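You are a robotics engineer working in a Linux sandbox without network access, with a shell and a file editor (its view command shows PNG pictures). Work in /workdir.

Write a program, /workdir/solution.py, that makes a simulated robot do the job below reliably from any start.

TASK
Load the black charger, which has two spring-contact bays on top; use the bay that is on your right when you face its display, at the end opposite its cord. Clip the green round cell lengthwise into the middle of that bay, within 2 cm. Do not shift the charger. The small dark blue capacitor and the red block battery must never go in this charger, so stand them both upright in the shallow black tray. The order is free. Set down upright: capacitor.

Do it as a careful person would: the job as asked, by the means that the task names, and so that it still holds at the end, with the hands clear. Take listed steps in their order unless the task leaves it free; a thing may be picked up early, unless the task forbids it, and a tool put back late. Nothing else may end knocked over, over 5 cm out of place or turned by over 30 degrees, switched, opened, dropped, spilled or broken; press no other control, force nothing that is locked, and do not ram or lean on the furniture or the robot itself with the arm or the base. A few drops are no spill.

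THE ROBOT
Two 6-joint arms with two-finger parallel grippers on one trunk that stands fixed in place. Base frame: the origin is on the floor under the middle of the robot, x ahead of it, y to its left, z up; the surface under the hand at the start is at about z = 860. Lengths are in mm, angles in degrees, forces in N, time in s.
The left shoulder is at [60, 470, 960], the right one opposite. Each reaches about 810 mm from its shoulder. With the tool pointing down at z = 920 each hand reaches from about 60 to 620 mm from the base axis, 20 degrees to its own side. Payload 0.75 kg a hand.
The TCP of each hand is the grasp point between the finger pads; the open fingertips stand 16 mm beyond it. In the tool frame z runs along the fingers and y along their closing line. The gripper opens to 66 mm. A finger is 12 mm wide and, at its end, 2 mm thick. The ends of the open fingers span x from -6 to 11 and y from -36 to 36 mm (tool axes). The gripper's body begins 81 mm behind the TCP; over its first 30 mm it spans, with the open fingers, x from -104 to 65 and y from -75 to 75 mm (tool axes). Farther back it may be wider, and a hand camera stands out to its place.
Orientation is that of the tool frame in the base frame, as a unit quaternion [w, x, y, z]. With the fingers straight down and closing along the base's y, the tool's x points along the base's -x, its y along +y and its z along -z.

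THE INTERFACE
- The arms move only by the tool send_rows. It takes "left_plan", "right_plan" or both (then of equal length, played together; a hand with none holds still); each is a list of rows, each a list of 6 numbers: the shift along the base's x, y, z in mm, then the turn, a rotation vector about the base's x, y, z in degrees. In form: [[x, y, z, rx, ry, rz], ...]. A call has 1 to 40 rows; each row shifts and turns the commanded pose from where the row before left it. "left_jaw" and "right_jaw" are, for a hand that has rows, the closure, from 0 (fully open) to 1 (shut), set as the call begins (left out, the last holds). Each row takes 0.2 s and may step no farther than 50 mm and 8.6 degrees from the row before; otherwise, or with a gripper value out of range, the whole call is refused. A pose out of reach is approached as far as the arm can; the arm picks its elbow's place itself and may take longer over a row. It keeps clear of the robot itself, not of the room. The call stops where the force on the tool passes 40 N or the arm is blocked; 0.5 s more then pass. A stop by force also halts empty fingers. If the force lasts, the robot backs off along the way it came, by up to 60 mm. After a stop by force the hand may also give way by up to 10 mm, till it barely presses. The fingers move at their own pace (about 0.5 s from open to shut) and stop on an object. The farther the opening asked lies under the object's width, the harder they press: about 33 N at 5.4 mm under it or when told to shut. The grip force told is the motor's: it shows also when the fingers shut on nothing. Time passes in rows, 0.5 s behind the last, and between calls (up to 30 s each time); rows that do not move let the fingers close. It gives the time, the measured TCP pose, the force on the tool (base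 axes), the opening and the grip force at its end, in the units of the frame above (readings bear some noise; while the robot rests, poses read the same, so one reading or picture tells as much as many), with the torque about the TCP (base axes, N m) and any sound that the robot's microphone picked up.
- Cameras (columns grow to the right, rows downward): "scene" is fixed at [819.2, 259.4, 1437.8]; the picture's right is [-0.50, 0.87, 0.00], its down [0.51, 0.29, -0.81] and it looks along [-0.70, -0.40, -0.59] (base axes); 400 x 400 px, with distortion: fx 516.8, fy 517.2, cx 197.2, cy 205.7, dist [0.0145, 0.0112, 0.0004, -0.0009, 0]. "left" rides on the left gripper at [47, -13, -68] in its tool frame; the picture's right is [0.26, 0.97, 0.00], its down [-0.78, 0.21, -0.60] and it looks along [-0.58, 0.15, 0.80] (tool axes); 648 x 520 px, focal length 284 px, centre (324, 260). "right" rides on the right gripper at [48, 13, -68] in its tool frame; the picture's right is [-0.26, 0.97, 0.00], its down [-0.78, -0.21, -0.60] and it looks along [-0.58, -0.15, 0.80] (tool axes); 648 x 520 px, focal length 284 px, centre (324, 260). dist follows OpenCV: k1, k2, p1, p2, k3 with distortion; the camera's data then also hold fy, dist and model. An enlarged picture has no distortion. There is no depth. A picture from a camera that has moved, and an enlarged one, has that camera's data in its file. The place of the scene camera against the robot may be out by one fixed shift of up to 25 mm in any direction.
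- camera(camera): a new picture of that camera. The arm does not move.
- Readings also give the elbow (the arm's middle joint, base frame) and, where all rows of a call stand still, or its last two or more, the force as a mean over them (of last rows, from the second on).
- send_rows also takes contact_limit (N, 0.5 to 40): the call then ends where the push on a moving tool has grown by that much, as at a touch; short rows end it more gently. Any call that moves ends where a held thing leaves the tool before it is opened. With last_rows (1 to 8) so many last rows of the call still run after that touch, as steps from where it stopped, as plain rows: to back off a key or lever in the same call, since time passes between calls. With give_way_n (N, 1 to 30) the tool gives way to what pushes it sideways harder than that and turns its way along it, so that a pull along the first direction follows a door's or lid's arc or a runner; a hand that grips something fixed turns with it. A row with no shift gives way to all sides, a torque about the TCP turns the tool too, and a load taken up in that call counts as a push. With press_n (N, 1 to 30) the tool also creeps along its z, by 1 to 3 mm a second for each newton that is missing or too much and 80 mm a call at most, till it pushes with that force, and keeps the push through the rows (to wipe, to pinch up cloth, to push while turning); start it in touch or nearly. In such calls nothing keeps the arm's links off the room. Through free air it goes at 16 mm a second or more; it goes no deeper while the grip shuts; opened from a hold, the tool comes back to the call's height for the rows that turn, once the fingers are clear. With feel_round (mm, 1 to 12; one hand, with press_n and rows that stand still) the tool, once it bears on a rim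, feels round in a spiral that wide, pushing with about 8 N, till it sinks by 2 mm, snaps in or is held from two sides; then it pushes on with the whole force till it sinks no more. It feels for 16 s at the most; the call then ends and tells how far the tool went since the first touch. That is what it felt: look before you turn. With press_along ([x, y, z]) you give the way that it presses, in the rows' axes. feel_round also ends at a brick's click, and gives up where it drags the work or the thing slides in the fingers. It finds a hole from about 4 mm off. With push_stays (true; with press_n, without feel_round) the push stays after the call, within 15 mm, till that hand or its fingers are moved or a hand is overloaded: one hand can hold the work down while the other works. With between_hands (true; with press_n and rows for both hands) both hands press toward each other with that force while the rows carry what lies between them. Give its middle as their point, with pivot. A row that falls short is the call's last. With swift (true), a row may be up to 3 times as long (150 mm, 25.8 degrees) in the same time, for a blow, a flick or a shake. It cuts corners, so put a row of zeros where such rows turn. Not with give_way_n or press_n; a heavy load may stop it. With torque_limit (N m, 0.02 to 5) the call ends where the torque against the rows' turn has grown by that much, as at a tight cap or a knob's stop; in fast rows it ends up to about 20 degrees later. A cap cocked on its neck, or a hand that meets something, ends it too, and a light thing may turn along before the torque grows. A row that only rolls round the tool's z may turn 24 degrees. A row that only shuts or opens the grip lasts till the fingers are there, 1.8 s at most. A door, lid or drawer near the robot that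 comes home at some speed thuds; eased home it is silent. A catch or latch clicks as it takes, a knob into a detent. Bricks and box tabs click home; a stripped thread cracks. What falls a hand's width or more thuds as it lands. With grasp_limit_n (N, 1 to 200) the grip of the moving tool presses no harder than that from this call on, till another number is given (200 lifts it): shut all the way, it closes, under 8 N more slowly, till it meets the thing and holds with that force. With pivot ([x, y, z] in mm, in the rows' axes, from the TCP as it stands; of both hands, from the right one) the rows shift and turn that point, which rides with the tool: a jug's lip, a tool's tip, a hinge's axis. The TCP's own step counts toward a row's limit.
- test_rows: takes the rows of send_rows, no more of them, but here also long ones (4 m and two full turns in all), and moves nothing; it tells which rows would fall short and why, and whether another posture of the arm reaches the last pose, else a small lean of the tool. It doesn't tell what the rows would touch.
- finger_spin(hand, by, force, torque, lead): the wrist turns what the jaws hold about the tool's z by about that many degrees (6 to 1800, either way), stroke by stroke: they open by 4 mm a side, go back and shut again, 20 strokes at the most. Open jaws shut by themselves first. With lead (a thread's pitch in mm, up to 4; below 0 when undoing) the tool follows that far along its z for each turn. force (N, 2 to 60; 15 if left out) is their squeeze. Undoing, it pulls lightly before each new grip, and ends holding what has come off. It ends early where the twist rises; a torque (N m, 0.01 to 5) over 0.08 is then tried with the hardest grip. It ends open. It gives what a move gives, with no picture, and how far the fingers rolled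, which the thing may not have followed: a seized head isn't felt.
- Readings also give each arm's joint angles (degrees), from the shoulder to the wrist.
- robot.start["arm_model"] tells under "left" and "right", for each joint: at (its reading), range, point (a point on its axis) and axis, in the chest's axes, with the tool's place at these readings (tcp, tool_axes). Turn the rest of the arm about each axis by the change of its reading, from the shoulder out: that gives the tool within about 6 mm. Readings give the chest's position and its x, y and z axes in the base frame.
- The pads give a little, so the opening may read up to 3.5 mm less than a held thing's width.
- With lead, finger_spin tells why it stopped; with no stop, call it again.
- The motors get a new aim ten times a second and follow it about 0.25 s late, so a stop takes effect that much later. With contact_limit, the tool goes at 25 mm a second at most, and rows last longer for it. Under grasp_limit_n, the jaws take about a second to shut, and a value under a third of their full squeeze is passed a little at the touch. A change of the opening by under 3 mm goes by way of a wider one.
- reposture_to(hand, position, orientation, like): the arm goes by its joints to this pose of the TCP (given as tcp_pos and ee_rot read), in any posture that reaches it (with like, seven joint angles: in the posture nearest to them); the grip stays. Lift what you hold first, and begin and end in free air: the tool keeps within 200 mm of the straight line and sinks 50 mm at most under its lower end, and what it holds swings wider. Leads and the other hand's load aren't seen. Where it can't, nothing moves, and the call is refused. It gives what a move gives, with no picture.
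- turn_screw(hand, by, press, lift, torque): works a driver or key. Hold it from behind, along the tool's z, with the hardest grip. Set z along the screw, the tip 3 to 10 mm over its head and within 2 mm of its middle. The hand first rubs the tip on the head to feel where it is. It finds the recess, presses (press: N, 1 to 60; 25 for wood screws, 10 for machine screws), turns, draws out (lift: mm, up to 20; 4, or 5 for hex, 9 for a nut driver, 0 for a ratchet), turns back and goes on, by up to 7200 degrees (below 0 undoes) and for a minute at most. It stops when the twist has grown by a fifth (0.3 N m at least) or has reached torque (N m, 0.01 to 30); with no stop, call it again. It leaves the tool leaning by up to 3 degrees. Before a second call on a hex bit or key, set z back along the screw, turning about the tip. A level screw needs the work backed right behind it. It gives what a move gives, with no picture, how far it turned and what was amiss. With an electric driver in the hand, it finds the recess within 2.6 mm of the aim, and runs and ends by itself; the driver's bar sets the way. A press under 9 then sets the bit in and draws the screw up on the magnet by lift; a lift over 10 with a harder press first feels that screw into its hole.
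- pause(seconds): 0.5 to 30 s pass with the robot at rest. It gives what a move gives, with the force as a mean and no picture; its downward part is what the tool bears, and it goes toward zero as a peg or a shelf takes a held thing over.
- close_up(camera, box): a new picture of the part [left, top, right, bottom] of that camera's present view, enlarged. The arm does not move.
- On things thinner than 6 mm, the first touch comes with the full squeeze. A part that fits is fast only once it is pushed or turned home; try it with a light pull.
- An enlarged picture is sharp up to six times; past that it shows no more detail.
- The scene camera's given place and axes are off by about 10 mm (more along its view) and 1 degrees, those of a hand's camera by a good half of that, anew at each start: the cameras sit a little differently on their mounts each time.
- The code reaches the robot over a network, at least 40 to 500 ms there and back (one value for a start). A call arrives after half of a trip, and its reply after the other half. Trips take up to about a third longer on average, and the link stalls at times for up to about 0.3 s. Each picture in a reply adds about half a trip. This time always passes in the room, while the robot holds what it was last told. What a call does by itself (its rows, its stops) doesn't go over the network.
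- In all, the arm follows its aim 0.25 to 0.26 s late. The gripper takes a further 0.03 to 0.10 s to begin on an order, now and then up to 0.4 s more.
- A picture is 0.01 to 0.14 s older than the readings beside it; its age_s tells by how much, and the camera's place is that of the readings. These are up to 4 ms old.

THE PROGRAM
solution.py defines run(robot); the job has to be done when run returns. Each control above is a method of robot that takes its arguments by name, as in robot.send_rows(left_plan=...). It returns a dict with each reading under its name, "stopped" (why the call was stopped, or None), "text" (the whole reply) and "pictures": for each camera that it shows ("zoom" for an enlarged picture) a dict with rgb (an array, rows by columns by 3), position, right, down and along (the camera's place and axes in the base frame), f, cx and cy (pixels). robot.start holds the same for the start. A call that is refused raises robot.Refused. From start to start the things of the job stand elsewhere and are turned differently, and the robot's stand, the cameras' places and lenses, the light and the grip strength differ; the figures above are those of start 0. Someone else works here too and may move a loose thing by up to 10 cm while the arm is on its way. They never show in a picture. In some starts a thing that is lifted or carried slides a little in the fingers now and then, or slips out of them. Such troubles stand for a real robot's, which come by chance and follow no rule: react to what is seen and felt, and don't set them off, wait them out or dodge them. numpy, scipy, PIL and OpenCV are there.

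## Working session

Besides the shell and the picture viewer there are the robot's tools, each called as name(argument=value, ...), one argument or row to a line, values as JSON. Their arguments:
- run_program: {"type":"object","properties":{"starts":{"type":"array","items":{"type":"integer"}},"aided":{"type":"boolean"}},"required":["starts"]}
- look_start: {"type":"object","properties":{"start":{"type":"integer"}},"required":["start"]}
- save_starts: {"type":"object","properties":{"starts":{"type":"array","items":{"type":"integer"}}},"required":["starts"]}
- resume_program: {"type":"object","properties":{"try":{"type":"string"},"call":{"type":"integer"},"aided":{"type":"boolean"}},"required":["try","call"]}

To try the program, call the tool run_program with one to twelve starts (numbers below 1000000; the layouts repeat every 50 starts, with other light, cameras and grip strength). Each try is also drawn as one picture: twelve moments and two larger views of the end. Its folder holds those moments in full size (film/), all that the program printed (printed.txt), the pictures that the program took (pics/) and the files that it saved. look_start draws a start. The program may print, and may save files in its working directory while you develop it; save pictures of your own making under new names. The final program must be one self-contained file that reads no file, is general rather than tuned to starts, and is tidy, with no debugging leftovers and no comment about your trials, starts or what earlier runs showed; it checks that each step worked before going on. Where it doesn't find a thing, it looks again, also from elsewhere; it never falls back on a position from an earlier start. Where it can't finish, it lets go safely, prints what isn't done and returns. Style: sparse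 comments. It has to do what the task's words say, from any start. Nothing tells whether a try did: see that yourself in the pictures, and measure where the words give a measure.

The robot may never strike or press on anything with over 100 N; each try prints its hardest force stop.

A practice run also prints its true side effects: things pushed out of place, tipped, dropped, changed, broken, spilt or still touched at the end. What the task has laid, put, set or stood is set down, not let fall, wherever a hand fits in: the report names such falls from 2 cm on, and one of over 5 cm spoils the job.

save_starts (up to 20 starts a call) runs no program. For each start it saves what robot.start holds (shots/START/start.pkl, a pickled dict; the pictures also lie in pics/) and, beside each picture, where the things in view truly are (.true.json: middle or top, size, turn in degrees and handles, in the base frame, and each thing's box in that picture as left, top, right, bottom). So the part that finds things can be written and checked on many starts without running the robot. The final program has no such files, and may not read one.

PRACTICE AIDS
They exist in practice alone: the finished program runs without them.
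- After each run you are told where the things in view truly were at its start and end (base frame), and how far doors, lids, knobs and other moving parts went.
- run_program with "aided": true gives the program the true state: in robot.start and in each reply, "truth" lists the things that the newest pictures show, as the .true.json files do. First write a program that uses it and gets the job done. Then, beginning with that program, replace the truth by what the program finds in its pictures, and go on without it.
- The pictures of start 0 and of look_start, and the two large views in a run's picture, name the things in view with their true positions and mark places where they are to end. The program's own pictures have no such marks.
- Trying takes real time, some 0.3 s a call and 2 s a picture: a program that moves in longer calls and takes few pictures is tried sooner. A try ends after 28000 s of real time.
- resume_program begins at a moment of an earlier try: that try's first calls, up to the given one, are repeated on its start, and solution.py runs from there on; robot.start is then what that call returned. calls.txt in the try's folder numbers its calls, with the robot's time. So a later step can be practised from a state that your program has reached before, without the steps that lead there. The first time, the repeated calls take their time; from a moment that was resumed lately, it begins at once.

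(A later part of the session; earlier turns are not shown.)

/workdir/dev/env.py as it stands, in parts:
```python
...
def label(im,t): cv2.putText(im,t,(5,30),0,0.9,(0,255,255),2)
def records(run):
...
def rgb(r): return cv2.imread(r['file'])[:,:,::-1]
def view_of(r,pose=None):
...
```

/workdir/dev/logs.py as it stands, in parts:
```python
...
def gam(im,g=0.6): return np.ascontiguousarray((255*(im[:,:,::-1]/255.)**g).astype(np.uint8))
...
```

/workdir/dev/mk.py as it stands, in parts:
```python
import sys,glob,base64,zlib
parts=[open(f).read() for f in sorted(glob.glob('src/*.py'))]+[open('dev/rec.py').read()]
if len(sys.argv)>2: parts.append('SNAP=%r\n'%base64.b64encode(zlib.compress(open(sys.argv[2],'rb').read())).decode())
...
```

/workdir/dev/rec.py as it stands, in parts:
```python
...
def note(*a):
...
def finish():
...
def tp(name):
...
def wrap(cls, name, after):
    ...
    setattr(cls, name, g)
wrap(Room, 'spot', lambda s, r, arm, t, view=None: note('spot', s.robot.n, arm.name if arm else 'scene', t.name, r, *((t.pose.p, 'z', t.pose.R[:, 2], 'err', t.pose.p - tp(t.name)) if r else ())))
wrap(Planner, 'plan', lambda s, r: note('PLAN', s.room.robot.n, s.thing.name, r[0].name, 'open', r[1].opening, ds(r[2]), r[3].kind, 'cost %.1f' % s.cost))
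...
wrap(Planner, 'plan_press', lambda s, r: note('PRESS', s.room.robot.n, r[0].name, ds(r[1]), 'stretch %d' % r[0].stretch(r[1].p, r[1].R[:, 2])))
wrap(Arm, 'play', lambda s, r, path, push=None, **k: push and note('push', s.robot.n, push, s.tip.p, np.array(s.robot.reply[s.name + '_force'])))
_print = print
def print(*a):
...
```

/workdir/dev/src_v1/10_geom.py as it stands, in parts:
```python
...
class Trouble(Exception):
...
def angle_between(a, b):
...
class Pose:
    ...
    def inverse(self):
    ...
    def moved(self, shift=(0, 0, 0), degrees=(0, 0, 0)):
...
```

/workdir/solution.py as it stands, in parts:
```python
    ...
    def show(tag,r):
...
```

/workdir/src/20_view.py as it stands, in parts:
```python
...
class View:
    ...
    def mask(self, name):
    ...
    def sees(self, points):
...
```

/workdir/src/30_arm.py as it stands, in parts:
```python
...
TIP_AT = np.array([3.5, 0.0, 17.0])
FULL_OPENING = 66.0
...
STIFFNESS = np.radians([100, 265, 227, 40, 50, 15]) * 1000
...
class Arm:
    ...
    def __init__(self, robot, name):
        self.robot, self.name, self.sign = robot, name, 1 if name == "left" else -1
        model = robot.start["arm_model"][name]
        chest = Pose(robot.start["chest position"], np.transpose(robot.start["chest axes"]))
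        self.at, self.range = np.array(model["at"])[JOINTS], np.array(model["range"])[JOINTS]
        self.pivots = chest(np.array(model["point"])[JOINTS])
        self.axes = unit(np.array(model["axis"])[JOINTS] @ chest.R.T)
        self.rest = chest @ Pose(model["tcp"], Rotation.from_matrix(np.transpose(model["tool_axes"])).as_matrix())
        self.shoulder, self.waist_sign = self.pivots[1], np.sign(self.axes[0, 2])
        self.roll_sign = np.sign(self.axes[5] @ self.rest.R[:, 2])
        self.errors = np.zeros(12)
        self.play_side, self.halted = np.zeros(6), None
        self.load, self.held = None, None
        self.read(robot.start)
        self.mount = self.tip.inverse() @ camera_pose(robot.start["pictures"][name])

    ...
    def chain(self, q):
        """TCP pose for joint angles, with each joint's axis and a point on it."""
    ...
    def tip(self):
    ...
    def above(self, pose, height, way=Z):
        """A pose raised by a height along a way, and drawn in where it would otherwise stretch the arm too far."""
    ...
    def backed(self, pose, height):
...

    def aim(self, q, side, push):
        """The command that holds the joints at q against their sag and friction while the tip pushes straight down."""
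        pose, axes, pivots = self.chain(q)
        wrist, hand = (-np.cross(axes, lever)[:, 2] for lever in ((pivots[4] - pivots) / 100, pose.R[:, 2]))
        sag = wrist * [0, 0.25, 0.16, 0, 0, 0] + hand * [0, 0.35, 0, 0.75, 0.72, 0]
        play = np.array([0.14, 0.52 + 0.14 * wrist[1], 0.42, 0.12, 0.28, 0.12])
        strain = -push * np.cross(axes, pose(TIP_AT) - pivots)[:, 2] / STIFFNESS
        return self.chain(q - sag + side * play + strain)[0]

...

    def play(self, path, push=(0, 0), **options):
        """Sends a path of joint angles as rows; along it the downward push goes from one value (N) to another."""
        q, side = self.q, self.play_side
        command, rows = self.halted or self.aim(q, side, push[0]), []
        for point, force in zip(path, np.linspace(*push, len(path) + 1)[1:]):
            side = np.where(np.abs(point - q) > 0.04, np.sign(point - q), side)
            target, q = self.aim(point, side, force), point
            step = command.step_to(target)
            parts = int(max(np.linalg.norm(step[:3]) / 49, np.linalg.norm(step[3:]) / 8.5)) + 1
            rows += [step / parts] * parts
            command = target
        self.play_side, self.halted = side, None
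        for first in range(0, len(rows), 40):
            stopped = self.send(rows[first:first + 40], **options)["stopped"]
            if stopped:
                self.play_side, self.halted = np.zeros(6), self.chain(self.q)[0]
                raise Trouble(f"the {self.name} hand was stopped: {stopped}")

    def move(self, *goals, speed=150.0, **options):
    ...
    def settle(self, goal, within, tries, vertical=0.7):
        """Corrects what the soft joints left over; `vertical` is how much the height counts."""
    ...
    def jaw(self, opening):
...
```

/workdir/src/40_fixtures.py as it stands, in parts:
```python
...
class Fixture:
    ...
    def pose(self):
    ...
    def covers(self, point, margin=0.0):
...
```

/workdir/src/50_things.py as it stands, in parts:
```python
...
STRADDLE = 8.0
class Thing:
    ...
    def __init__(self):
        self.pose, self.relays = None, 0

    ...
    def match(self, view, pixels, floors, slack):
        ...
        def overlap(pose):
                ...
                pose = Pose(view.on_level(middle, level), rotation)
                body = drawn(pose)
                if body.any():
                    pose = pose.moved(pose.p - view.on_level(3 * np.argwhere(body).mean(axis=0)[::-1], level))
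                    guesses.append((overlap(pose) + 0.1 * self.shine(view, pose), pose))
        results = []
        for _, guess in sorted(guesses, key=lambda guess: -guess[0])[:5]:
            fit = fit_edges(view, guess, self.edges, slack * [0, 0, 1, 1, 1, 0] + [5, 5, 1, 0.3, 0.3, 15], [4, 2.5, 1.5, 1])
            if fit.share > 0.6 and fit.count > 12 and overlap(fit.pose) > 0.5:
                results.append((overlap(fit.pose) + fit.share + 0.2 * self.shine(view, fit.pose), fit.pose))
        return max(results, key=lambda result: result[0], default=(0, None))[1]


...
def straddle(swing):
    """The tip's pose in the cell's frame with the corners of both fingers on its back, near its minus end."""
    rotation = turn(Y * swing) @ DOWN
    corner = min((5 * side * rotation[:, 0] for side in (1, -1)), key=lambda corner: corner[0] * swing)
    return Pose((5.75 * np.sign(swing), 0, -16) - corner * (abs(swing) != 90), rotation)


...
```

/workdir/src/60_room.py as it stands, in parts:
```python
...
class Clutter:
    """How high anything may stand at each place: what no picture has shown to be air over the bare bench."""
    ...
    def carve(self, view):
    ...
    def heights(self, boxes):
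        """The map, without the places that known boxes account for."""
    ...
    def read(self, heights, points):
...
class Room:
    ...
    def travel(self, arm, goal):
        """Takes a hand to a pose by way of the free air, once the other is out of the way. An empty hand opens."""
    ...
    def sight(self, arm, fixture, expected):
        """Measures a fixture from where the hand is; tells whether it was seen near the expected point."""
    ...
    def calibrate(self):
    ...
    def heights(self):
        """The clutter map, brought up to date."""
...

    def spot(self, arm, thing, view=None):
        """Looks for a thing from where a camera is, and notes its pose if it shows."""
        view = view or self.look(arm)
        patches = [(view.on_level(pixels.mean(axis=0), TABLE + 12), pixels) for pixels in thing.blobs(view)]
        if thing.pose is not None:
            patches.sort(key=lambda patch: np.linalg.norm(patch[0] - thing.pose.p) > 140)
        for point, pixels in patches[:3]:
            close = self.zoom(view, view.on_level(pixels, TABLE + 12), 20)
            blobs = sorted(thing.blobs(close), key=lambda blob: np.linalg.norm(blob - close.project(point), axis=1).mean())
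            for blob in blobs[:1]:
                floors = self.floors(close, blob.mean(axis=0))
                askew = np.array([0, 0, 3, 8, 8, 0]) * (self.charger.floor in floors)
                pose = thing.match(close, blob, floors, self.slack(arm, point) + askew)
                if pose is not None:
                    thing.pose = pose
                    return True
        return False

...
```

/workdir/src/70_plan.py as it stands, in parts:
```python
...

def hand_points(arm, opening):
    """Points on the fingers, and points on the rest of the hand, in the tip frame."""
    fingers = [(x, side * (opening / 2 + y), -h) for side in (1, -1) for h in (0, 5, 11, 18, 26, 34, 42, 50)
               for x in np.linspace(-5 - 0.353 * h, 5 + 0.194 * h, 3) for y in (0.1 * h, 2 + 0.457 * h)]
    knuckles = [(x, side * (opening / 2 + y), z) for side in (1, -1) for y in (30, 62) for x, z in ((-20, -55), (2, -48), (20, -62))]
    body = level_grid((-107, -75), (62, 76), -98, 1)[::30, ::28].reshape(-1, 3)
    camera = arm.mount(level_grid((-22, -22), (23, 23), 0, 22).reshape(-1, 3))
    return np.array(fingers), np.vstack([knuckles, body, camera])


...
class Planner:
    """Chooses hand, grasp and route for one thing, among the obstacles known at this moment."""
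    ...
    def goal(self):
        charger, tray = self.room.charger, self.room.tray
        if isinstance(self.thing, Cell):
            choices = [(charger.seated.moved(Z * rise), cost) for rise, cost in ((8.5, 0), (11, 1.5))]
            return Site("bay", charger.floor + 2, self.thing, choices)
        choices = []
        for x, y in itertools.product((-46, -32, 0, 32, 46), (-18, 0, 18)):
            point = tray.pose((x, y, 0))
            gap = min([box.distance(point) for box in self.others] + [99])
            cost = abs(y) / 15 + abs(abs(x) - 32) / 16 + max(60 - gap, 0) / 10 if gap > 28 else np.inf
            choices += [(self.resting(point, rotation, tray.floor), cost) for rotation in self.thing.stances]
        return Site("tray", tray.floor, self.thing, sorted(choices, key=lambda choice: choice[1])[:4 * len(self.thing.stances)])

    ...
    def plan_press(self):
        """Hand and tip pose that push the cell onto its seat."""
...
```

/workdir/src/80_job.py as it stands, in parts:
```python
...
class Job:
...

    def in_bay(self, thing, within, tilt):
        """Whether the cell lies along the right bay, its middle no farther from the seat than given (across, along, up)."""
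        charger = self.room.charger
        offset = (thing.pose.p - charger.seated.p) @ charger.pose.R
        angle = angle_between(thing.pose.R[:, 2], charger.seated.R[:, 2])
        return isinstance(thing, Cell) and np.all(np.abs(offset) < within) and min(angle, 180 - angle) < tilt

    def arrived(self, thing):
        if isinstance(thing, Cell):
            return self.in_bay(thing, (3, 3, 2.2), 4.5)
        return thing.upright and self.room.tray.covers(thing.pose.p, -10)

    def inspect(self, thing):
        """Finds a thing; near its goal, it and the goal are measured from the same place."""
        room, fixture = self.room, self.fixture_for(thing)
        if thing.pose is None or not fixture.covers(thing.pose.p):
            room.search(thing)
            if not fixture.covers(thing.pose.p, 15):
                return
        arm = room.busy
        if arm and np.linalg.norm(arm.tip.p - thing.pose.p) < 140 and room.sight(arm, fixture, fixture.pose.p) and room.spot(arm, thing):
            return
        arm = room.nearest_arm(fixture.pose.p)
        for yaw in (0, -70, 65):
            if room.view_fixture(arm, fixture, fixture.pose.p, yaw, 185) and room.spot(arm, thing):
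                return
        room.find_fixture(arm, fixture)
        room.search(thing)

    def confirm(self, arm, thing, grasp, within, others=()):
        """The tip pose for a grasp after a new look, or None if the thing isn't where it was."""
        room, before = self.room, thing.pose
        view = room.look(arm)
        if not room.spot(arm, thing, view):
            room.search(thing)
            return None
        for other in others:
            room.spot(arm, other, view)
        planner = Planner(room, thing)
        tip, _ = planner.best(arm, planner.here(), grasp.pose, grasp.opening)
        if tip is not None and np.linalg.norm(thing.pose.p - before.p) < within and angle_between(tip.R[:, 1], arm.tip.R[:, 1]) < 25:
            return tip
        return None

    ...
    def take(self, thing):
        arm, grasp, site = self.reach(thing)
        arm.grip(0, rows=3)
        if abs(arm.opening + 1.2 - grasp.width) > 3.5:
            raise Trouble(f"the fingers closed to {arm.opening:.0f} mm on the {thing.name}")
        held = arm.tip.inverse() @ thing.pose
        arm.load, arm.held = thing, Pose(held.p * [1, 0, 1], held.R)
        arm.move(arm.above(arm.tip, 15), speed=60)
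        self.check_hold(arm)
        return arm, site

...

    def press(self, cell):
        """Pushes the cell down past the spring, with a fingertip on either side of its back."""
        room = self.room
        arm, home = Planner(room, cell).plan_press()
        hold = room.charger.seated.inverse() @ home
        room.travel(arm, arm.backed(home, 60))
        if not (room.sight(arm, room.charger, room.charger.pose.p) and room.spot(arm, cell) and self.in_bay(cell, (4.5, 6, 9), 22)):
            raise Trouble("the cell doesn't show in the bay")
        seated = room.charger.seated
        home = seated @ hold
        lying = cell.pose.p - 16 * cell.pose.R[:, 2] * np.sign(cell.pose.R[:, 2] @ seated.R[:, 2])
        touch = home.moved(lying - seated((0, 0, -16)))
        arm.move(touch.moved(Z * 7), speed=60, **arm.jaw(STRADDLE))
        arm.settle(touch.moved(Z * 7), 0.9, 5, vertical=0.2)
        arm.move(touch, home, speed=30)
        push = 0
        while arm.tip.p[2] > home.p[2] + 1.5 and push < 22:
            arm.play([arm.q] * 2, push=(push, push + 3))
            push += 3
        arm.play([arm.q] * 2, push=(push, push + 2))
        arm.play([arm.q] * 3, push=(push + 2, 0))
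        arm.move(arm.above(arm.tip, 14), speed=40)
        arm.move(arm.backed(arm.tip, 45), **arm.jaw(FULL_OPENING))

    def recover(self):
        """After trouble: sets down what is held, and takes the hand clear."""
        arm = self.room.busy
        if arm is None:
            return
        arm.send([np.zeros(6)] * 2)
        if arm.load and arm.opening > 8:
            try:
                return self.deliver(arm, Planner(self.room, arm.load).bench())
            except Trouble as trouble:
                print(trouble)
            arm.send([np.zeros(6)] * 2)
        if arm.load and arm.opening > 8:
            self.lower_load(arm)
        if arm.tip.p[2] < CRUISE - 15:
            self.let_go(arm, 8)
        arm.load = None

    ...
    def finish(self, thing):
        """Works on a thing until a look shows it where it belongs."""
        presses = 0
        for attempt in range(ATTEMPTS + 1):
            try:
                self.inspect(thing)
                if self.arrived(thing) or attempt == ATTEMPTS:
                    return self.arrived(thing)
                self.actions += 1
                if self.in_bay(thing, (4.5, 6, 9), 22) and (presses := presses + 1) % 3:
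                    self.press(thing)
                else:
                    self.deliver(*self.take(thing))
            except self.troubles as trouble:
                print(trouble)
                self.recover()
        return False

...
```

View /workdir/pics/show.png

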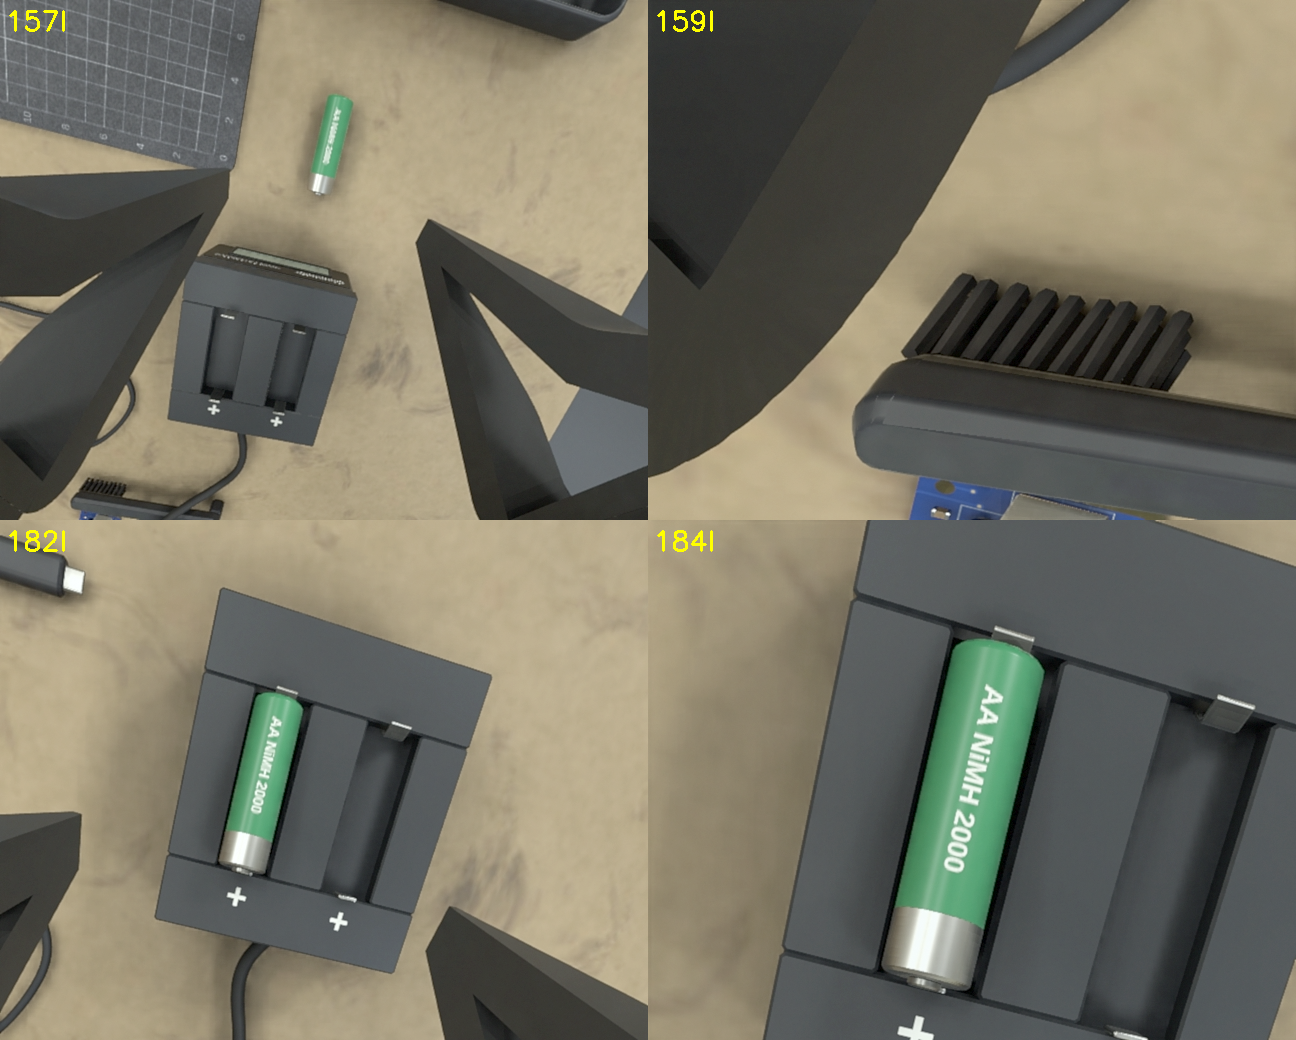

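```bash
cd /workdir && python3 - <<'EOF'
import re
def sub(f,a,b):
    s=open(f).read(); assert s.count(a)==1,(f,a,s.count(a)); open(f,'w').write(s.replace(a,b))
A='src/30_arm.py'
sub(A,'''    def aim(self, q, side, push):
        """The command that holds the joints at q against their sag and friction while the tip pushes straight down."""''','''    def aim(self, q, side, push):
        """The command that holds the joints at q against their sag and friction while the tip pushes with a force."""''')
sub(A,"strain = -push * np.cross(axes, pose(TIP_AT) - pivots)[:, 2] / STIFFNESS","strain = np.cross(axes, pose(TIP_AT) - pivots) @ push / STIFFNESS")
sub(A,'''    def play(self, path, push=(0, 0), **options):
        """Sends a path of joint angles as rows; along it the downward push goes from one value (N) to another."""
        q, side = self.q, self.play_side
        command, rows = self.halted or self.aim(q, side, push[0]), []
        for point, force in zip(path, np.linspace(*push, len(path) + 1)[1:]):''','''    def play(self, path, push=np.zeros(3), **options):
        """Sends a path of joint angles as rows; along it the tip's push goes over to the given force (N)."""
        q, side = self.q, self.play_side
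        command, rows = self.halted or self.aim(q, side, self.push), []
        for point, force in zip(path, np.linspace(self.push, push, len(path) + 1)[1:]):''')
sub(A,"self.play_side, self.halted = side, None","self.play_side, self.push, self.halted = side, push, None")
sub(A,"self.play_side, self.halted = np.zeros(6), self.chain(self.q)[0]","self.play_side, self.push, self.halted = np.zeros(6), np.zeros(3), self.chain(self.q)[0]")
sub(A,"self.play_side, self.halted = np.zeros(6), None","self.play_side, self.push, self.halted = np.zeros(6), np.zeros(3), None")
T='src/50_things.py'
sub(T,'''with the corners of both fingers on its back, near its minus end."""''','''with the corners of both fingers on the middle of its back."""''')
sub(T,"Pose((5.75 * np.sign(swing), 0, -16) - corner","Pose((5.75 * np.sign(swing), 0, 0) - corner")
sub(T,"if fit.share > 0.6 and fit.count > 12 and overlap(fit.pose) > 0.5:","if fit.share > 0.6 and fit.count > 12 and overlap(fit.pose) > 0.5 and view.sees(fit.pose(self.paint)).mean() > 0.6:")
R='src/60_room.py'
sub(R,'''    def spot(self, arm, thing, view=None):''','''    def spot(self, arm, thing, view=None, anywhere=True):''')
sub(R,'''            patches.sort(key=lambda patch: np.linalg.norm(patch[0] - thing.pose.p) > 140)
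''','''            far = [np.linalg.norm(point - thing.pose.p) > 140 for point, _ in patches]
            patches = [patches[i] for i in np.argsort(far, kind="stable") if anywhere or not far[i]]
''')
P='src/70_plan.py'
sub(P,"choices = [(charger.seated.moved(Z * rise), cost) for rise, cost in ((8.5, 0), (11, 1.5))]","choices = [(charger.seated.moved(charger.pose.R @ (0, TOWARDS_SPRING, rise)), cost) for rise, cost in ((8.5, 0), (11, 1.5))]")
sub(P,"def hand_points(","TOWARDS_SPRING = -1.2\n\n\ndef hand_points(")
J='src/80_job.py'
s=open(J).read()
a=s.index('    def press(self, cell):'); b=s.index('    def recover(self):')
s=s[:a]+'''    def press(self, cell):
        """Pushes both ends of the cell down, the higher one first, with a fingertip on either side of its back."""
        room = self.room
        arm, middle = Planner(room, cell).plan_press()
        hold = room.charger.seated.inverse() @ middle
        room.travel(arm, arm.backed(middle, 60))
        if not (room.sight(arm, room.charger, room.charger.pose.p) and room.spot(arm, cell) and self.over_bay(cell)):
            raise Trouble("the cell doesn't show in the bay")
        seated = room.charger.seated
        way = seated.R[:, 2] * np.copysign(1, cell.pose.R[2, 2] * (cell.pose.R[:, 2] @ seated.R[:, 2]))
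        cell.clipped = all([self.push_home(arm, (seated @ hold).moved(14 * end), -end) for end in (way, -way)])
        arm.move(arm.backed(arm.tip, 45), **arm.jaw(FULL_OPENING))

    def push_home(self, arm, home, inward):
        """Pushes harder and harder, and a little towards the cell's middle; tells whether the tips got down to `home`."""
        arm.move(home.moved(Z * 14), speed=60, **arm.jaw(STRADDLE))
        arm.settle(home.moved(Z * 14), 1.0, 4, vertical=0.2)
        try:
            arm.move(home, speed=30)
            for force in range(4, 23, 3):
                arm.play([arm.q] * 2, push=force * (0.3 * inward - Z))
                if arm.tip.p[2] < home.p[2] + 1:
                    break
        except Trouble as trouble:
            print(trouble)
        down = arm.tip.p[2] < home.p[2] + 2.2
        arm.play([arm.q] * 3)
        arm.move(arm.above(arm.tip, home.p[2] + 16 - arm.tip.p[2]), speed=40)
        return down

'''+s[b:]
a=s.index('    def in_bay('); b=s.index('    def inspect(')
s=s[:a]+'''    def in_bay(self, thing, within, tilt):
        """Whether the cell lies along the right bay, its middle no farther from the seat than given (across, along, up)."""
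        charger = self.room.charger
        offset = (thing.pose.p - charger.seated.p) @ charger.pose.R
        angle = angle_between(thing.pose.R[:, 2], charger.seated.R[:, 2])
        return isinstance(thing, Cell) and np.all(np.abs(offset) < within) and min(angle, 180 - angle) < tilt

    def over_bay(self, thing):
        return self.in_bay(thing, (4.5, 7, 10), 24)

    def arrived(self, thing):
        if isinstance(thing, Cell):
            return thing.clipped and self.in_bay(thing, (3.5, 4, 4), 7)
        return thing.upright and self.room.tray.covers(thing.pose.p, -10)

'''+s[b:]
s=s.replace("room.spot(arm, other, view)","room.spot(arm, other, view, anywhere=False)")
s=s.replace("if self.in_bay(thing, (4.5, 6, 9), 22) and (presses := presses + 1) % 3:","if self.over_bay(thing) and (presses := presses + 1) % 4:")
s=s.replace("        arm.load, arm.held = thing, Pose(held.p * [1, 0, 1], held.R)\n","        arm.load, arm.held, thing.clipped = thing, Pose(held.p * [1, 0, 1], held.R), False\n")
open(J,'w').write(s)
sub(T,"self.pose, self.relays = None, 0","self.pose, self.relays, self.clipped = None, 0, False")
D='dev/rec.py'
sub(D,"wrap(Room, 'spot', lambda s, r, arm, t, view=None:","wrap(Room, 'spot', lambda s, r, arm, t, view=None, **k:")
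sub(D,"wrap(Arm, 'play', lambda s, r, path, push=None, **k: push and note('push', s.robot.n, push, s.tip.p, np.array(s.robot.reply[s.name + '_force'])))",
"wrap(Arm, 'play', lambda s, r, path, push=None, **k: push is not None and note('push', s.robot.n, push, s.tip.p, np.array(s.robot.reply[s.name + '_force']), 'w', s.opening, 'true', tp('cell') - tp('charger')))\nwrap(Job, 'push_home', lambda s, r, arm, home, inward: note('HOME', r, home.p))")
open('dev/e11.py','w').write('''WATCH.update({'right contact spring':'spring'})
def work(self):
    room=self.room; room.calibrate()
    for thing in room.things:
        room.spot(room.busy, thing) or room.spot(None, thing)
    self.done[room.things[2]]=self.finish(room.things[2])
Job.work=work
ATTEMPTS=4
''')
EOF
python3 dev/mk.py dev/e11.py; grep -n "^class\|^TOWARDS" src/70_plan.py
```

```text
5:TOWARDS_SPRING = -1.2
18:class Site:
28:class Planner:
```

run_program(
  starts=[3,10,14,1],
  aided=true,
)

```text
start 3: the program ran to its end; ended at 151 s after 114 calls; force stops 0; side effects: none; picture: runs/018_start3/film.png
truly, at the start (base frame, mm): rechargeable cell middle [330.0, -194.0, 867.0], turned 0.0 degrees; right charger bay top [498.0, 0.0, 896.0], turned 0.0 degrees; capacitor middle [407.0, 81.0, 875.0], turned -173.0 degrees; antistatic tray top [430.0, -250.0, 863.0], turned 0.0 degrees; block battery middle [330.0, 209.0, 884.0], turned 96.0 degrees; cell charger middle [480.0, 0.0, 883.0], turned 0.0 degrees; cell charger cord middle [501.0, 152.0, 878.0]; antistatic tray middle [430.0, -250.0, 871.0], turned 0.0 degrees; cell charger plug middle [490.0, 250.0, 881.0], turned 0.0 degrees; antistatic brush middle [540.0, 170.0, 868.0], turned 0.0 degrees; cleaning cloth middle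 [368.0, 318.0, 861.0]; supply lead plug middle [588.0, -50.0, 863.0], turned -90.0 degrees; blue audio board middle [585.0, 232.0, 865.0], turned -98.0 degrees; supply lead middle [666.0, 49.0, 863.0]
truly, at the end (base frame, mm): rechargeable cell middle [499.0, 1.0, 903.0], turned 0.0 degrees; right charger bay top [498.0, 0.0, 896.0], turned 0.0 degrees; capacitor middle [407.0, 81.0, 875.0], turned -173.0 degrees; antistatic tray top [430.0, -250.0, 863.0], turned 0.0 degrees; block battery middle [330.0, 209.0, 884.0], turned 96.0 degrees; cleaning cloth middle [368.0, 318.0, 861.0]; antistatic tray middle [430.0, -250.0, 871.0], turned 0.0 degrees; cell charger plug middle [490.0, 250.0, 881.0], turned 0.0 degrees; lab beaker middle [575.0, 390.0, 907.0], turned -90.0 degrees; jug of flux cleaner middle [555.0, 500.0, 923.0], turned 0.0 degrees; cell charger cord middle [501.0, 152.0, 878.0]; four-port controller board middle [626.0, -374.0, 882.0], turned -90.0 degrees; antistatic brush middle [540.0, 170.0, 868.0], turned 0.0 degrees; blue audio board middle [585.0, 232.0, 865.0], turned -98.0 degrees; left contact spring middle [463.0, -25.0, 903.0], slid to -0.0 (shut 0.0, open 3.0); card loader board middle [640.0, -513.0, 882.0], turned -88.0 degrees
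truly, parts that move: ultrasonic bath power switch turns from -12 (shut) to 12 (open) degrees: -12 at the start, -12 to -12 on the way, -12 at the end; left contact spring slides from 0 (shut) to 3 (open) mm: -0 at the start, -0 to -0 on the way, -0 at the end; right contact spring slides from 0 (shut) to 3 (open) mm: -0 at the start, -0 to 1.2 on the way, 1.2 at the end; fan push switch slides from 0 (shut) to 3 (open) mm: -0 at the start, -0 to -0 on the way, -0 at the end; disc hub turns from 0 (shut) to 360 (open) degrees: -0 at the start, -0 to -0 on the way, -0 at the end; fan rotor turns from 0 (shut) to 360 (open) degrees: 0 at the start, 0 to 0 on the way, 0 at the end; voltage dial turns from 0 (shut) to 240 (open) degrees: 0 at the start, 0 to 0 on the way, 0 at the end
NOT done: the battery in the tray
NOT done: the capacitor in the tray
Done: the cell in the charger

start 10: the program ran to its end; ended at 132 s after 109 calls; force stops 0; side effects: none; picture: runs/018_start10/film.png
truly, at the start (base frame, mm): rechargeable cell middle [419.0, -15.0, 867.0], turned 0.0 degrees; right charger bay top [448.0, 100.0, 896.0], turned 0.0 degrees; capacitor middle [405.0, 191.0, 875.0], turned 61.0 degrees; antistatic tray top [380.0, -150.0, 863.0], turned 0.0 degrees; block battery middle [420.0, 431.0, 884.0], turned -23.0 degrees; cell charger cord middle [451.0, 252.0, 878.0]; cell charger plug middle [440.0, 350.0, 881.0], turned 0.0 degrees; antistatic tray middle [380.0, -150.0, 871.0], turned 0.0 degrees; left contact spring middle [413.0, 75.0, 903.0], slid to -0.0 (shut 0.0, open 3.0); cell charger middle [430.0, 100.0, 883.0], turned 0.0 degrees; antistatic brush middle [490.0, 270.0, 868.0], turned 0.0 degrees; cleaning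 cloth middle [318.0, 418.0, 861.0]; blue audio board middle [535.0, 332.0, 865.0], turned -98.0 degrees; supply lead plug middle [538.0, 50.0, 863.0], turned -90.0 degrees; supply lead middle [616.0, 149.0, 863.0]; lab beaker middle [525.0, 490.0, 907.0], turned -90.0 degrees
truly, at the end (base frame, mm): rechargeable cell middle [447.0, 100.0, 903.0], turned 1.0 degrees; right charger bay top [448.0, 100.0, 896.0], turned 0.0 degrees; capacitor middle [405.0, 191.0, 875.0], turned 61.0 degrees; antistatic tray top [380.0, -150.0, 863.0], turned 0.0 degrees; block battery middle [420.0, 431.0, 884.0], turned -23.0 degrees; cleaning cloth middle [318.0, 418.0, 861.0]; cell charger plug middle [440.0, 350.0, 881.0], turned 0.0 degrees; cell charger cord middle [451.0, 252.0, 878.0]; antistatic brush middle [490.0, 270.0, 868.0], turned 0.0 degrees; antistatic tray middle [380.0, -150.0, 871.0], turned 0.0 degrees; lab beaker middle [525.0, 490.0, 907.0], turned -90.0 degrees; blue audio board middle [535.0, 332.0, 865.0], turned -98.0 degrees; jug of flux cleaner middle [506.0, 600.0, 923.0], turned 0.0 degrees; four-port controller board middle [576.0, -274.0, 882.0], turned -90.0 degrees; cell charger middle [430.0, 100.0, 883.0], turned 0.0 degrees; left contact spring middle [413.0, 74.0, 903.0], slid to -0.0 (shut 0.0, open 3.0)
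truly, parts that move: left contact spring slides from 0 (shut) to 3 (open) mm: -0 at the start, -0 to -0 on the way, -0 at the end; voltage dial turns from 0 (shut) to 240 (open) degrees: 0 at the start, 0 to 0 on the way, 0 at the end; right contact spring slides from 0 (shut) to 3 (open) mm: -0 at the start, -0 to 1.3 on the way, 1.3 at the end; fan push switch slides from 0 (shut) to 3 (open) mm: -0 at the start, -0 to -0 on the way, -0 at the end; disc hub turns from 0 (shut) to 360 (open) degrees: -0 at the start, -0 to -0 on the way, -0 at the end
NOT done: the battery in the tray
NOT done: the capacitor in the tray
Done: the cell in the charger

start 14: the program ran to its end; ended at 171 s after 107 calls; force stops 0; side effects: none; picture: runs/018_start14/film.png
truly, at the start (base frame, mm): rechargeable cell middle [364.0, 63.0, 867.0], turned 0.0 degrees; right charger bay top [448.0, 50.0, 896.0], turned 0.0 degrees; capacitor middle [243.0, 108.0, 875.0], turned -45.0 degrees; antistatic tray top [380.0, -200.0, 863.0], turned 0.0 degrees; block battery middle [257.0, 210.0, 884.0], turned 106.0 degrees; cell charger middle [430.0, 50.0, 883.0], turned 0.0 degrees; cell charger cord middle [451.0, 202.0, 878.0]; antistatic tray middle [380.0, -200.0, 871.0], turned 0.0 degrees; cell charger plug middle [440.0, 300.0, 881.0], turned 0.0 degrees; antistatic brush middle [490.0, 220.0, 868.0], turned 0.0 degrees; cleaning cloth middle [318.0, 368.0, 861.0]; supply lead plug middle [538.0, 0.0, 863.0], turned -90.0 degrees; blue audio board middle [535.0, 282.0, 865.0], turned -98.0 degrees; supply lead middle [616.0, 99.0, 863.0]; lab beaker middle [525.0, 440.0, 907.0], turned -90.0 degrees; ultrasonic bath power switch middle [617.0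, 374.0, 891.0], turned to -12.0 degrees (shut -12.0, open 12.0)
truly, at the end (base frame, mm): rechargeable cell middle [447.0, 50.0, 903.0], turned 0.0 degrees; right charger bay top [448.0, 50.0, 896.0], turned 0.0 degrees; capacitor middle [243.0, 108.0, 875.0], turned -45.0 degrees; antistatic tray top [380.0, -200.0, 863.0], turned 0.0 degrees; block battery middle [257.0, 210.0, 884.0], turned 106.0 degrees; cleaning cloth middle [318.0, 368.0, 861.0]; cell charger plug middle [440.0, 300.0, 881.0], turned 0.0 degrees; antistatic tray middle [380.0, -200.0, 871.0], turned 0.0 degrees; cell charger cord middle [451.0, 202.0, 878.0]; antistatic brush middle [490.0, 220.0, 868.0], turned 0.0 degrees; blue audio board middle [535.0, 282.0, 865.0], turned -98.0 degrees; four-port controller board middle [576.0, -324.0, 882.0], turned -90.0 degrees; card loader board middle [590.0, -463.0, 882.0], turned -88.0 degrees; disc hub middle [620.0, -453.0, 919.0], turned to -0.0 degrees (shut 0.0, open 360.0); cell charger middle [430.0, 50.0, 883.0], turned 0.0 degrees; fan push switch middle [630.0, -291.0, 903.0], slid to -0.0 (shut 0.0, open 3.0)
truly, parts that move: ultrasonic bath power switch turns from -12 (shut) to 12 (open) degrees: -12 at the start, -12 to -12 on the way, -12 at the end; left contact spring slides from 0 (shut) to 3 (open) mm: -0 at the start, -0 to -0 on the way, -0 at the end; right contact spring slides from 0 (shut) to 3 (open) mm: -0 at the start, -0 to 1.2 on the way, 1.2 at the end; disc hub turns from 0 (shut) to 360 (open) degrees: -0 at the start, -0 to -0 on the way, -0 at the end; fan push switch slides from 0 (shut) to 3 (open) mm: -0 at the start, -0 to -0 on the way, -0 at the end
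NOT done: the battery in the tray
NOT done: the capacitor in the tray
Done: the cell in the charger

start 1: the program ran to its end; ended at 116 s after 66 calls; force stops 0; side effects: none; picture: runs/018_start1/film.png
truly, at the start (base frame, mm): rechargeable cell middle [330.0, -137.0, 867.0], turned 0.0 degrees; right charger bay top [498.0, 50.0, 896.0], turned 0.0 degrees; capacitor middle [420.0, 139.0, 875.0], turned -126.0 degrees; antistatic tray top [430.0, -200.0, 863.0], turned 0.0 degrees; block battery middle [390.0, 232.0, 884.0], turned -89.0 degrees; antistatic tray middle [430.0, -200.0, 871.0], turned 0.0 degrees; cell charger middle [480.0, 50.0, 883.0], turned 0.0 degrees; cell charger cord middle [501.0, 202.0, 878.0]; supply lead plug middle [588.0, 0.0, 863.0], turned -90.0 degrees; cell charger plug middle [490.0, 300.0, 881.0], turned 0.0 degrees; cleaning cloth middle [368.0, 368.0, 861.0]; antistatic brush middle [540.0, 220.0, 868.0], turned 0.0 degrees; four-port controller board middle [626.0, -324.0, 882.0], turned -90.0 degrees; fan push switch middle [680.0, -291.0, 903.0], slid to -0.0 (shut 0.0, open 3.0); blue audio board middle [585.0, 282.0, 865.0], turned -98.0 degrees; printed fan bracket middle [700.0, -301.0, 890.0], turned -94.0 degrees
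truly, at the end (base frame, mm): rechargeable cell middle [330.0, -137.0, 867.0], turned 0.0 degrees; right charger bay top [498.0, 50.0, 896.0], turned 0.0 degrees; capacitor middle [420.0, 139.0, 875.0], turned -126.0 degrees; antistatic tray top [430.0, -200.0, 863.0], turned 0.0 degrees; block battery middle [390.0, 232.0, 884.0], turned -89.0 degrees; cleaning cloth middle [368.0, 368.0, 861.0]; cell charger plug middle [490.0, 300.0, 881.0], turned 0.0 degrees; antistatic tray middle [430.0, -200.0, 871.0], turned 0.0 degrees; cell charger cord middle [501.0, 202.0, 878.0]; lab beaker middle [575.0, 440.0, 907.0], turned -90.0 degrees; antistatic brush middle [540.0, 220.0, 868.0], turned 0.0 degrees; blue audio board middle [585.0, 282.0, 865.0], turned -98.0 degrees; four-port controller board middle [626.0, -324.0, 882.0], turned -90.0 degrees; card loader board middle [640.0, -463.0, 882.0], turned -88.0 degrees; cell charger middle [480.0, 50.0, 883.0], turned 0.0 degrees; left contact spring middle [463.0, 25.0, 903.0], slid to -0.0 (shut 0.0, open 3.0)
truly, parts that move: fan push switch slides from 0 (shut) to 3 (open) mm: -0 at the start, -0 to -0 on the way, -0 at the end; ultrasonic bath power switch turns from -12 (shut) to 12 (open) degrees: -12 at the start, -12 to -12 on the way, -12 at the end; voltage dial turns from 0 (shut) to 240 (open) degrees: 0 at the start, 0 to 0 on the way, 0 at the end; left contact spring slides from 0 (shut) to 3 (open) mm: -0 at the start, -0 to -0 on the way, -0 at the end; right contact spring slides from 0 (shut) to 3 (open) mm: -0 at the start, -0 to -0 on the way, -0 at the end; disc hub turns from 0 (shut) to 360 (open) degrees: -0 at the start, -0 to -0 on the way, -0 at the end; fan rotor turns from 0 (shut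) to 360 (open) degrees: 0 at the start, 0 to 0 on the way, 0 at the end
no hand has a safe way to move the cell
no hand has a safe way to move the cell
no hand has a safe way to move the cell
no hand has a safe way to move the cell
NOT done: the battery in the tray
NOT done: the capacitor in the tray
NOT done: the cell in the charger
```

```bash
cd /workdir && for s in 3 10 14; do echo == $s; grep -E "PRESS|push|STOP|PRINT|not yet|ARRIVED|~|PLAN|HOME" runs/018_start$s/notes.txt | cut -c1-150; done; echo; grep -E "spot|learn" runs/018_start1/notes.txt | cut -c1-150 | tail -8; cat dev/b6.py
```

```text
== 3
not yet 49 cell [-185.4 -187.8  -32. ] [-0.2 57.3  0.5] true [-150. -194.  -16.] [860.0, 874.0]
PLAN 49 cell right open 22 [ 295.  -183.8  868.5] y87 p-30 r4 bay cost 8.0
PLAN 54 cell right open 22 [ 332.5 -189.8  866.7] y101 p-28 r-19 bay cost 9.4
    ~ 82 rechargeable cell 497 2 906 yaw 0.0 tilt 6
not yet 88 cell [16.6 -0.3  5.4] [ 0.8 57.2  2.8] true [17.  2. 23.] [896.0, 916.0]
PRESS 88 right [495.1   6.5 911.1] y95 p-29 r-10 stretch 562
    ~ 96 spring 498 -26 903 yaw None tilt None
push 96 [-0.  -1.2 -4. ] [493.2  19.6 914.6] [19.3 19.8  3.1] w 8.4 true [16.  1. 23.]
    ~ 97 rechargeable cell 499 1 906 yaw 3.0 tilt 14
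push 97 [-0.  -2.1 -7. ] [493.5  16.6 914.8] [13.  16.4  6.1] w 8.9 true [19.  1. 23.]
push 98 [ -0.  -3. -10.] [492.9  15.8 914.6] [15.6 18.6 10.3] w 9.0 true [18.  1. 23.]
    ~ 99 rechargeable cell 499 1 903 yaw 0.0 tilt 6
    ~ 99 spring 498 -27 903 yaw None tilt None
push 99 [ -0.   -3.9 -13. ] [494.6   8.2 910.7] [-11.5  -8.9   3.1] w 7.7 true [19.  1. 20.]
    ~ 100 spring 498 -26 903 yaw None tilt None
HOME True [494.8  20.  911.1]
push 105 [ 0.   1.2 -4. ] [495.7  -9.6 910.4] [-4.6 -5.2  7.8] w 7.7 true [19.  1. 20.]
HOME True [494.7  -8.  911.1]
ARRIVED 112 cell [18.4 -0.9  2. ] [ 0.8 57.3 -2. ] true [19.  1. 20.] [895.0, 911.0]
ARRIVED 112 cell [18.4 -0.9  2. ] [ 0.8 57.3 -2. ] true [19.  1. 20.] [895.0, 911.0]
PRINT NOT done: the battery in the tray
PRINT NOT done: the capacitor in the tray
PRINT Done: the cell in the charger
== 10
not yet 48 cell [ -11.4 -122.7  -36.9] [ -0.6 -57.3   0. ] true [ -11. -115.  -16.] [860.0, 874.0]
PLAN 48 cell left open 30 [415.6 -26.3 863.6] y86 p9 r-15 bay cost 4.9
PLAN 53 cell left open 30 [417.  -18.3 861.9] y87 p9 r-10 bay cost 2.0
    ~ 78 spring 448 74 903 yaw None tilt None
    ~ 79 rechargeable cell 447 101 907 yaw 2.0 tilt 19
not yet 85 cell [17.   0.9  2.6] [ 0.3 56.8  7.5] true [17.  1. 24.] [895.0, 918.0]
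PRESS 85 left [443.1  93.2 909.6] y89 p9 r0 stretch 536
push 94 [-0.  -1.2 -4. ] [444.3 106.7 912.6] [ 7.  -4.8 14.6] w 7.9 true [18.  1. 23.]
    ~ 95 rechargeable cell 447 100 903 yaw 2.0 tilt 0
    ~ 95 spring 448 73 903 yaw None tilt None
push 95 [-0.  -2.1 -7. ] [442.2 105.9 908.5] [ 4.5 -0.9  9.8] w 7.6 true [17.  0. 20.]
HOME True [443.2 106.6 909.6]
push 100 [ 0.   1.2 -4. ] [443.5  78.4 908.2] [ 13.  -13.5  14.7] w 7.6 true [17.  0. 20.]
HOME True [443.2  78.6 909.6]
ARRIVED 107 cell [16.7 -0.  -0.1] [-1.6 57.3 -1.4] true [17.  0. 20.] [896.0, 910.0]
ARRIVED 107 cell [16.7 -0.  -0.1] [-1.6 57.3 -1.4] true [17.  0. 20.] [896.0, 910.0]
PRINT NOT done: the battery in the tray
PRINT NOT done: the capacitor in the tray
PRINT Done: the cell in the charger
== 14
not yet 49 cell [-66.2  11.4 -38.6] [ 0.7 57.3 -0.3] true [-66.  13. -16.] [860.0, 874.0]
PLAN 49 cell left open 22 [370.4  59.5 861.9] y-94 p-9 r19 bay cost 6.5
    ~ 75 spring 448 24 903 yaw None tilt None
    ~ 76 rechargeable cell 447 51 908 yaw -8.0 tilt 32
    ~ 76 spring 448 25 903 yaw None tilt None
not yet 82 cell [15.7  1.3  4.7] [  2.1  56.3 -10.3] true [16.  1. 25.] [893.0, 923.0]
PRESS 82 left [451.   45.6 910.5] y-90 p-20 r0 stretch 547
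    ~ 89 rechargeable cell 447 50 903 yaw 0.0 tilt 31
    ~ 89 spring 448 23 903 yaw None tilt None
push 90 [ 0.   1.2 -4. ] [451.2  30.5 909. ] [ 9.1 -9.9 12.8] w 8.3 true [17.  0. 20.]
HOME True [450.9  31.3 910.5]
push 98 [-0.  -1.2 -4. ] [450.   57.4 909.7] [-3.2  5.9  7.1] w 8.5 true [17.  0. 20.]
HOME True [451.1  59.3 910.5]
ARRIVED 105 cell [16.1  2.3  1.9] [-0.2 57.3  2. ] true [17.  0. 20.] [893.0, 912.0]
ARRIVED 105 cell [16.1  2.3  1.9] [-0.2 57.3  2. ] true [17.  0. 20.] [893.0, 912.0]
PRINT NOT done: the battery in the tray
PRINT NOT done: the capacitor in the tray
PRINT Done: the cell in the charger

spot 50 right cell False
spot 52 scene cell True [ 355.7 -151.9  867.3] z [-0.  1. -0.] err [ 25.7 -14.9   0.3]
spot 54 right cell False
spot 56 scene cell True [ 356.3 -150.7  868.1] z [-0.  1. -0.] err [ 26.3 -13.7   1.1]
spot 58 right cell False
spot 60 scene cell True [ 355.6 -151.9  867.3] z [-0.  1. -0.] err [ 25.6 -14.9   0.3]
spot 62 right cell False
spot 64 scene cell True [ 355.7 -151.8  867.4] z [-0.  1. -0.] err [ 25.7 -14.8   0.4]
exec(open('dev/env.py').read())
lay=pickle.load(open('dev/lay.pkl','rb'))
def desc(arm,p): 
    return 'y%4d p%3d r%3d s%d'%(heading(-p.R[:,0]),np.degrees(np.arcsin(p.R[2,0])),np.degrees(np.arcsin(p.R[2,1])),arm.stretch(p.p,p.R[:,2]))
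def setup(s):
    class Rob: start=pickle.load(open(f'shots/{s}/start.pkl','rb'))
    room=Room(Rob); L=lay[s]
    for F,n in((room.charger,'cell charger'),(room.tray,'antistatic tray')): F.place[:2]=L[n]['centre'][:2]; F.known=True
    room.clutter.empty[:,:,(room.clutter.points[0,0,:,0]>(185 if L['cell charger']['centre'][0]<450 else 235))]=True
    B,C,E=room.things
    B.pose=Pose([*L['block battery']['centre'][:2],882],turn(Z*L['block battery']['yaw'])); C.pose=Pose([*L['capacitor']['centre'][:2],872.2]); E.pose=Pose(L['rechargeable cell']['centre'],turn(-X*90))
    return room
if __name__=='__main__':
  for s in map(int,sys.argv[1:]):
    room=setup(s)
    for T in room.things:
        for leg in range(3):
            t=time.time(); P=Planner(room,T)
            try: arm,g,tip,site=P.plan()
            except Trouble as e: print(s,T.name,e); break
            end,c=P.best(arm,site,g.pose,g.width+5); new=end@g.pose.inverse()
            print(s,T.name[:4],arm.name[0],'%.1f'%P.cost,'o%d'%g.opening,desc(arm,tip),'>',site.kind,new.p.round().astype(int),desc(arm,end),'%.1fs'%(time.time()-t)); T.pose=new
            if site.kind!='bench': break
            T.relays+=1
```

```bash
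cd /workdir && cat > dev/c3.py <<'EOF'
exec(open('dev/env.py').read())
run=glob.glob('runs/%s*'%sys.argv[1])[0]; R=records(run); upto=int(sys.argv[2])
C=Clutter(); ims=[]
for r in R:
    if r['n']<=upto and r['tip'] and not r['zoom'] and r['n']>int(sys.argv[3]):
        v=view_of(r); C.carve(v)
        if r['cam']=='left' and r['tip'][0][1]>250:
            im=gam(rgb(r),0.8); m=~v.mask('bench'); im[m]=im[m]//2+np.uint8([0,0,100]); label(im,str(r['n'])); ims.append(im)
h=C.heights([]); im=cv2.applyColorMap(np.uint8(np.minimum(h,52)*4.8),cv2.COLORMAP_JET); im=cv2.resize(im[::-1].transpose(1,0,2)[::-1],None,fx=4,fy=4,interpolation=0)
ims=ims[-2:]; top=np.hstack([cv2.resize(i,(580,465)) for i in ims]+[np.zeros((465,580,3),np.uint8)]*(2-len(ims)))
cv2.imwrite('pics/show.png',np.vstack([top,im]))
EOF
python3 dev/c3.py 016_start10 60 8
```

```text
(no output)
```

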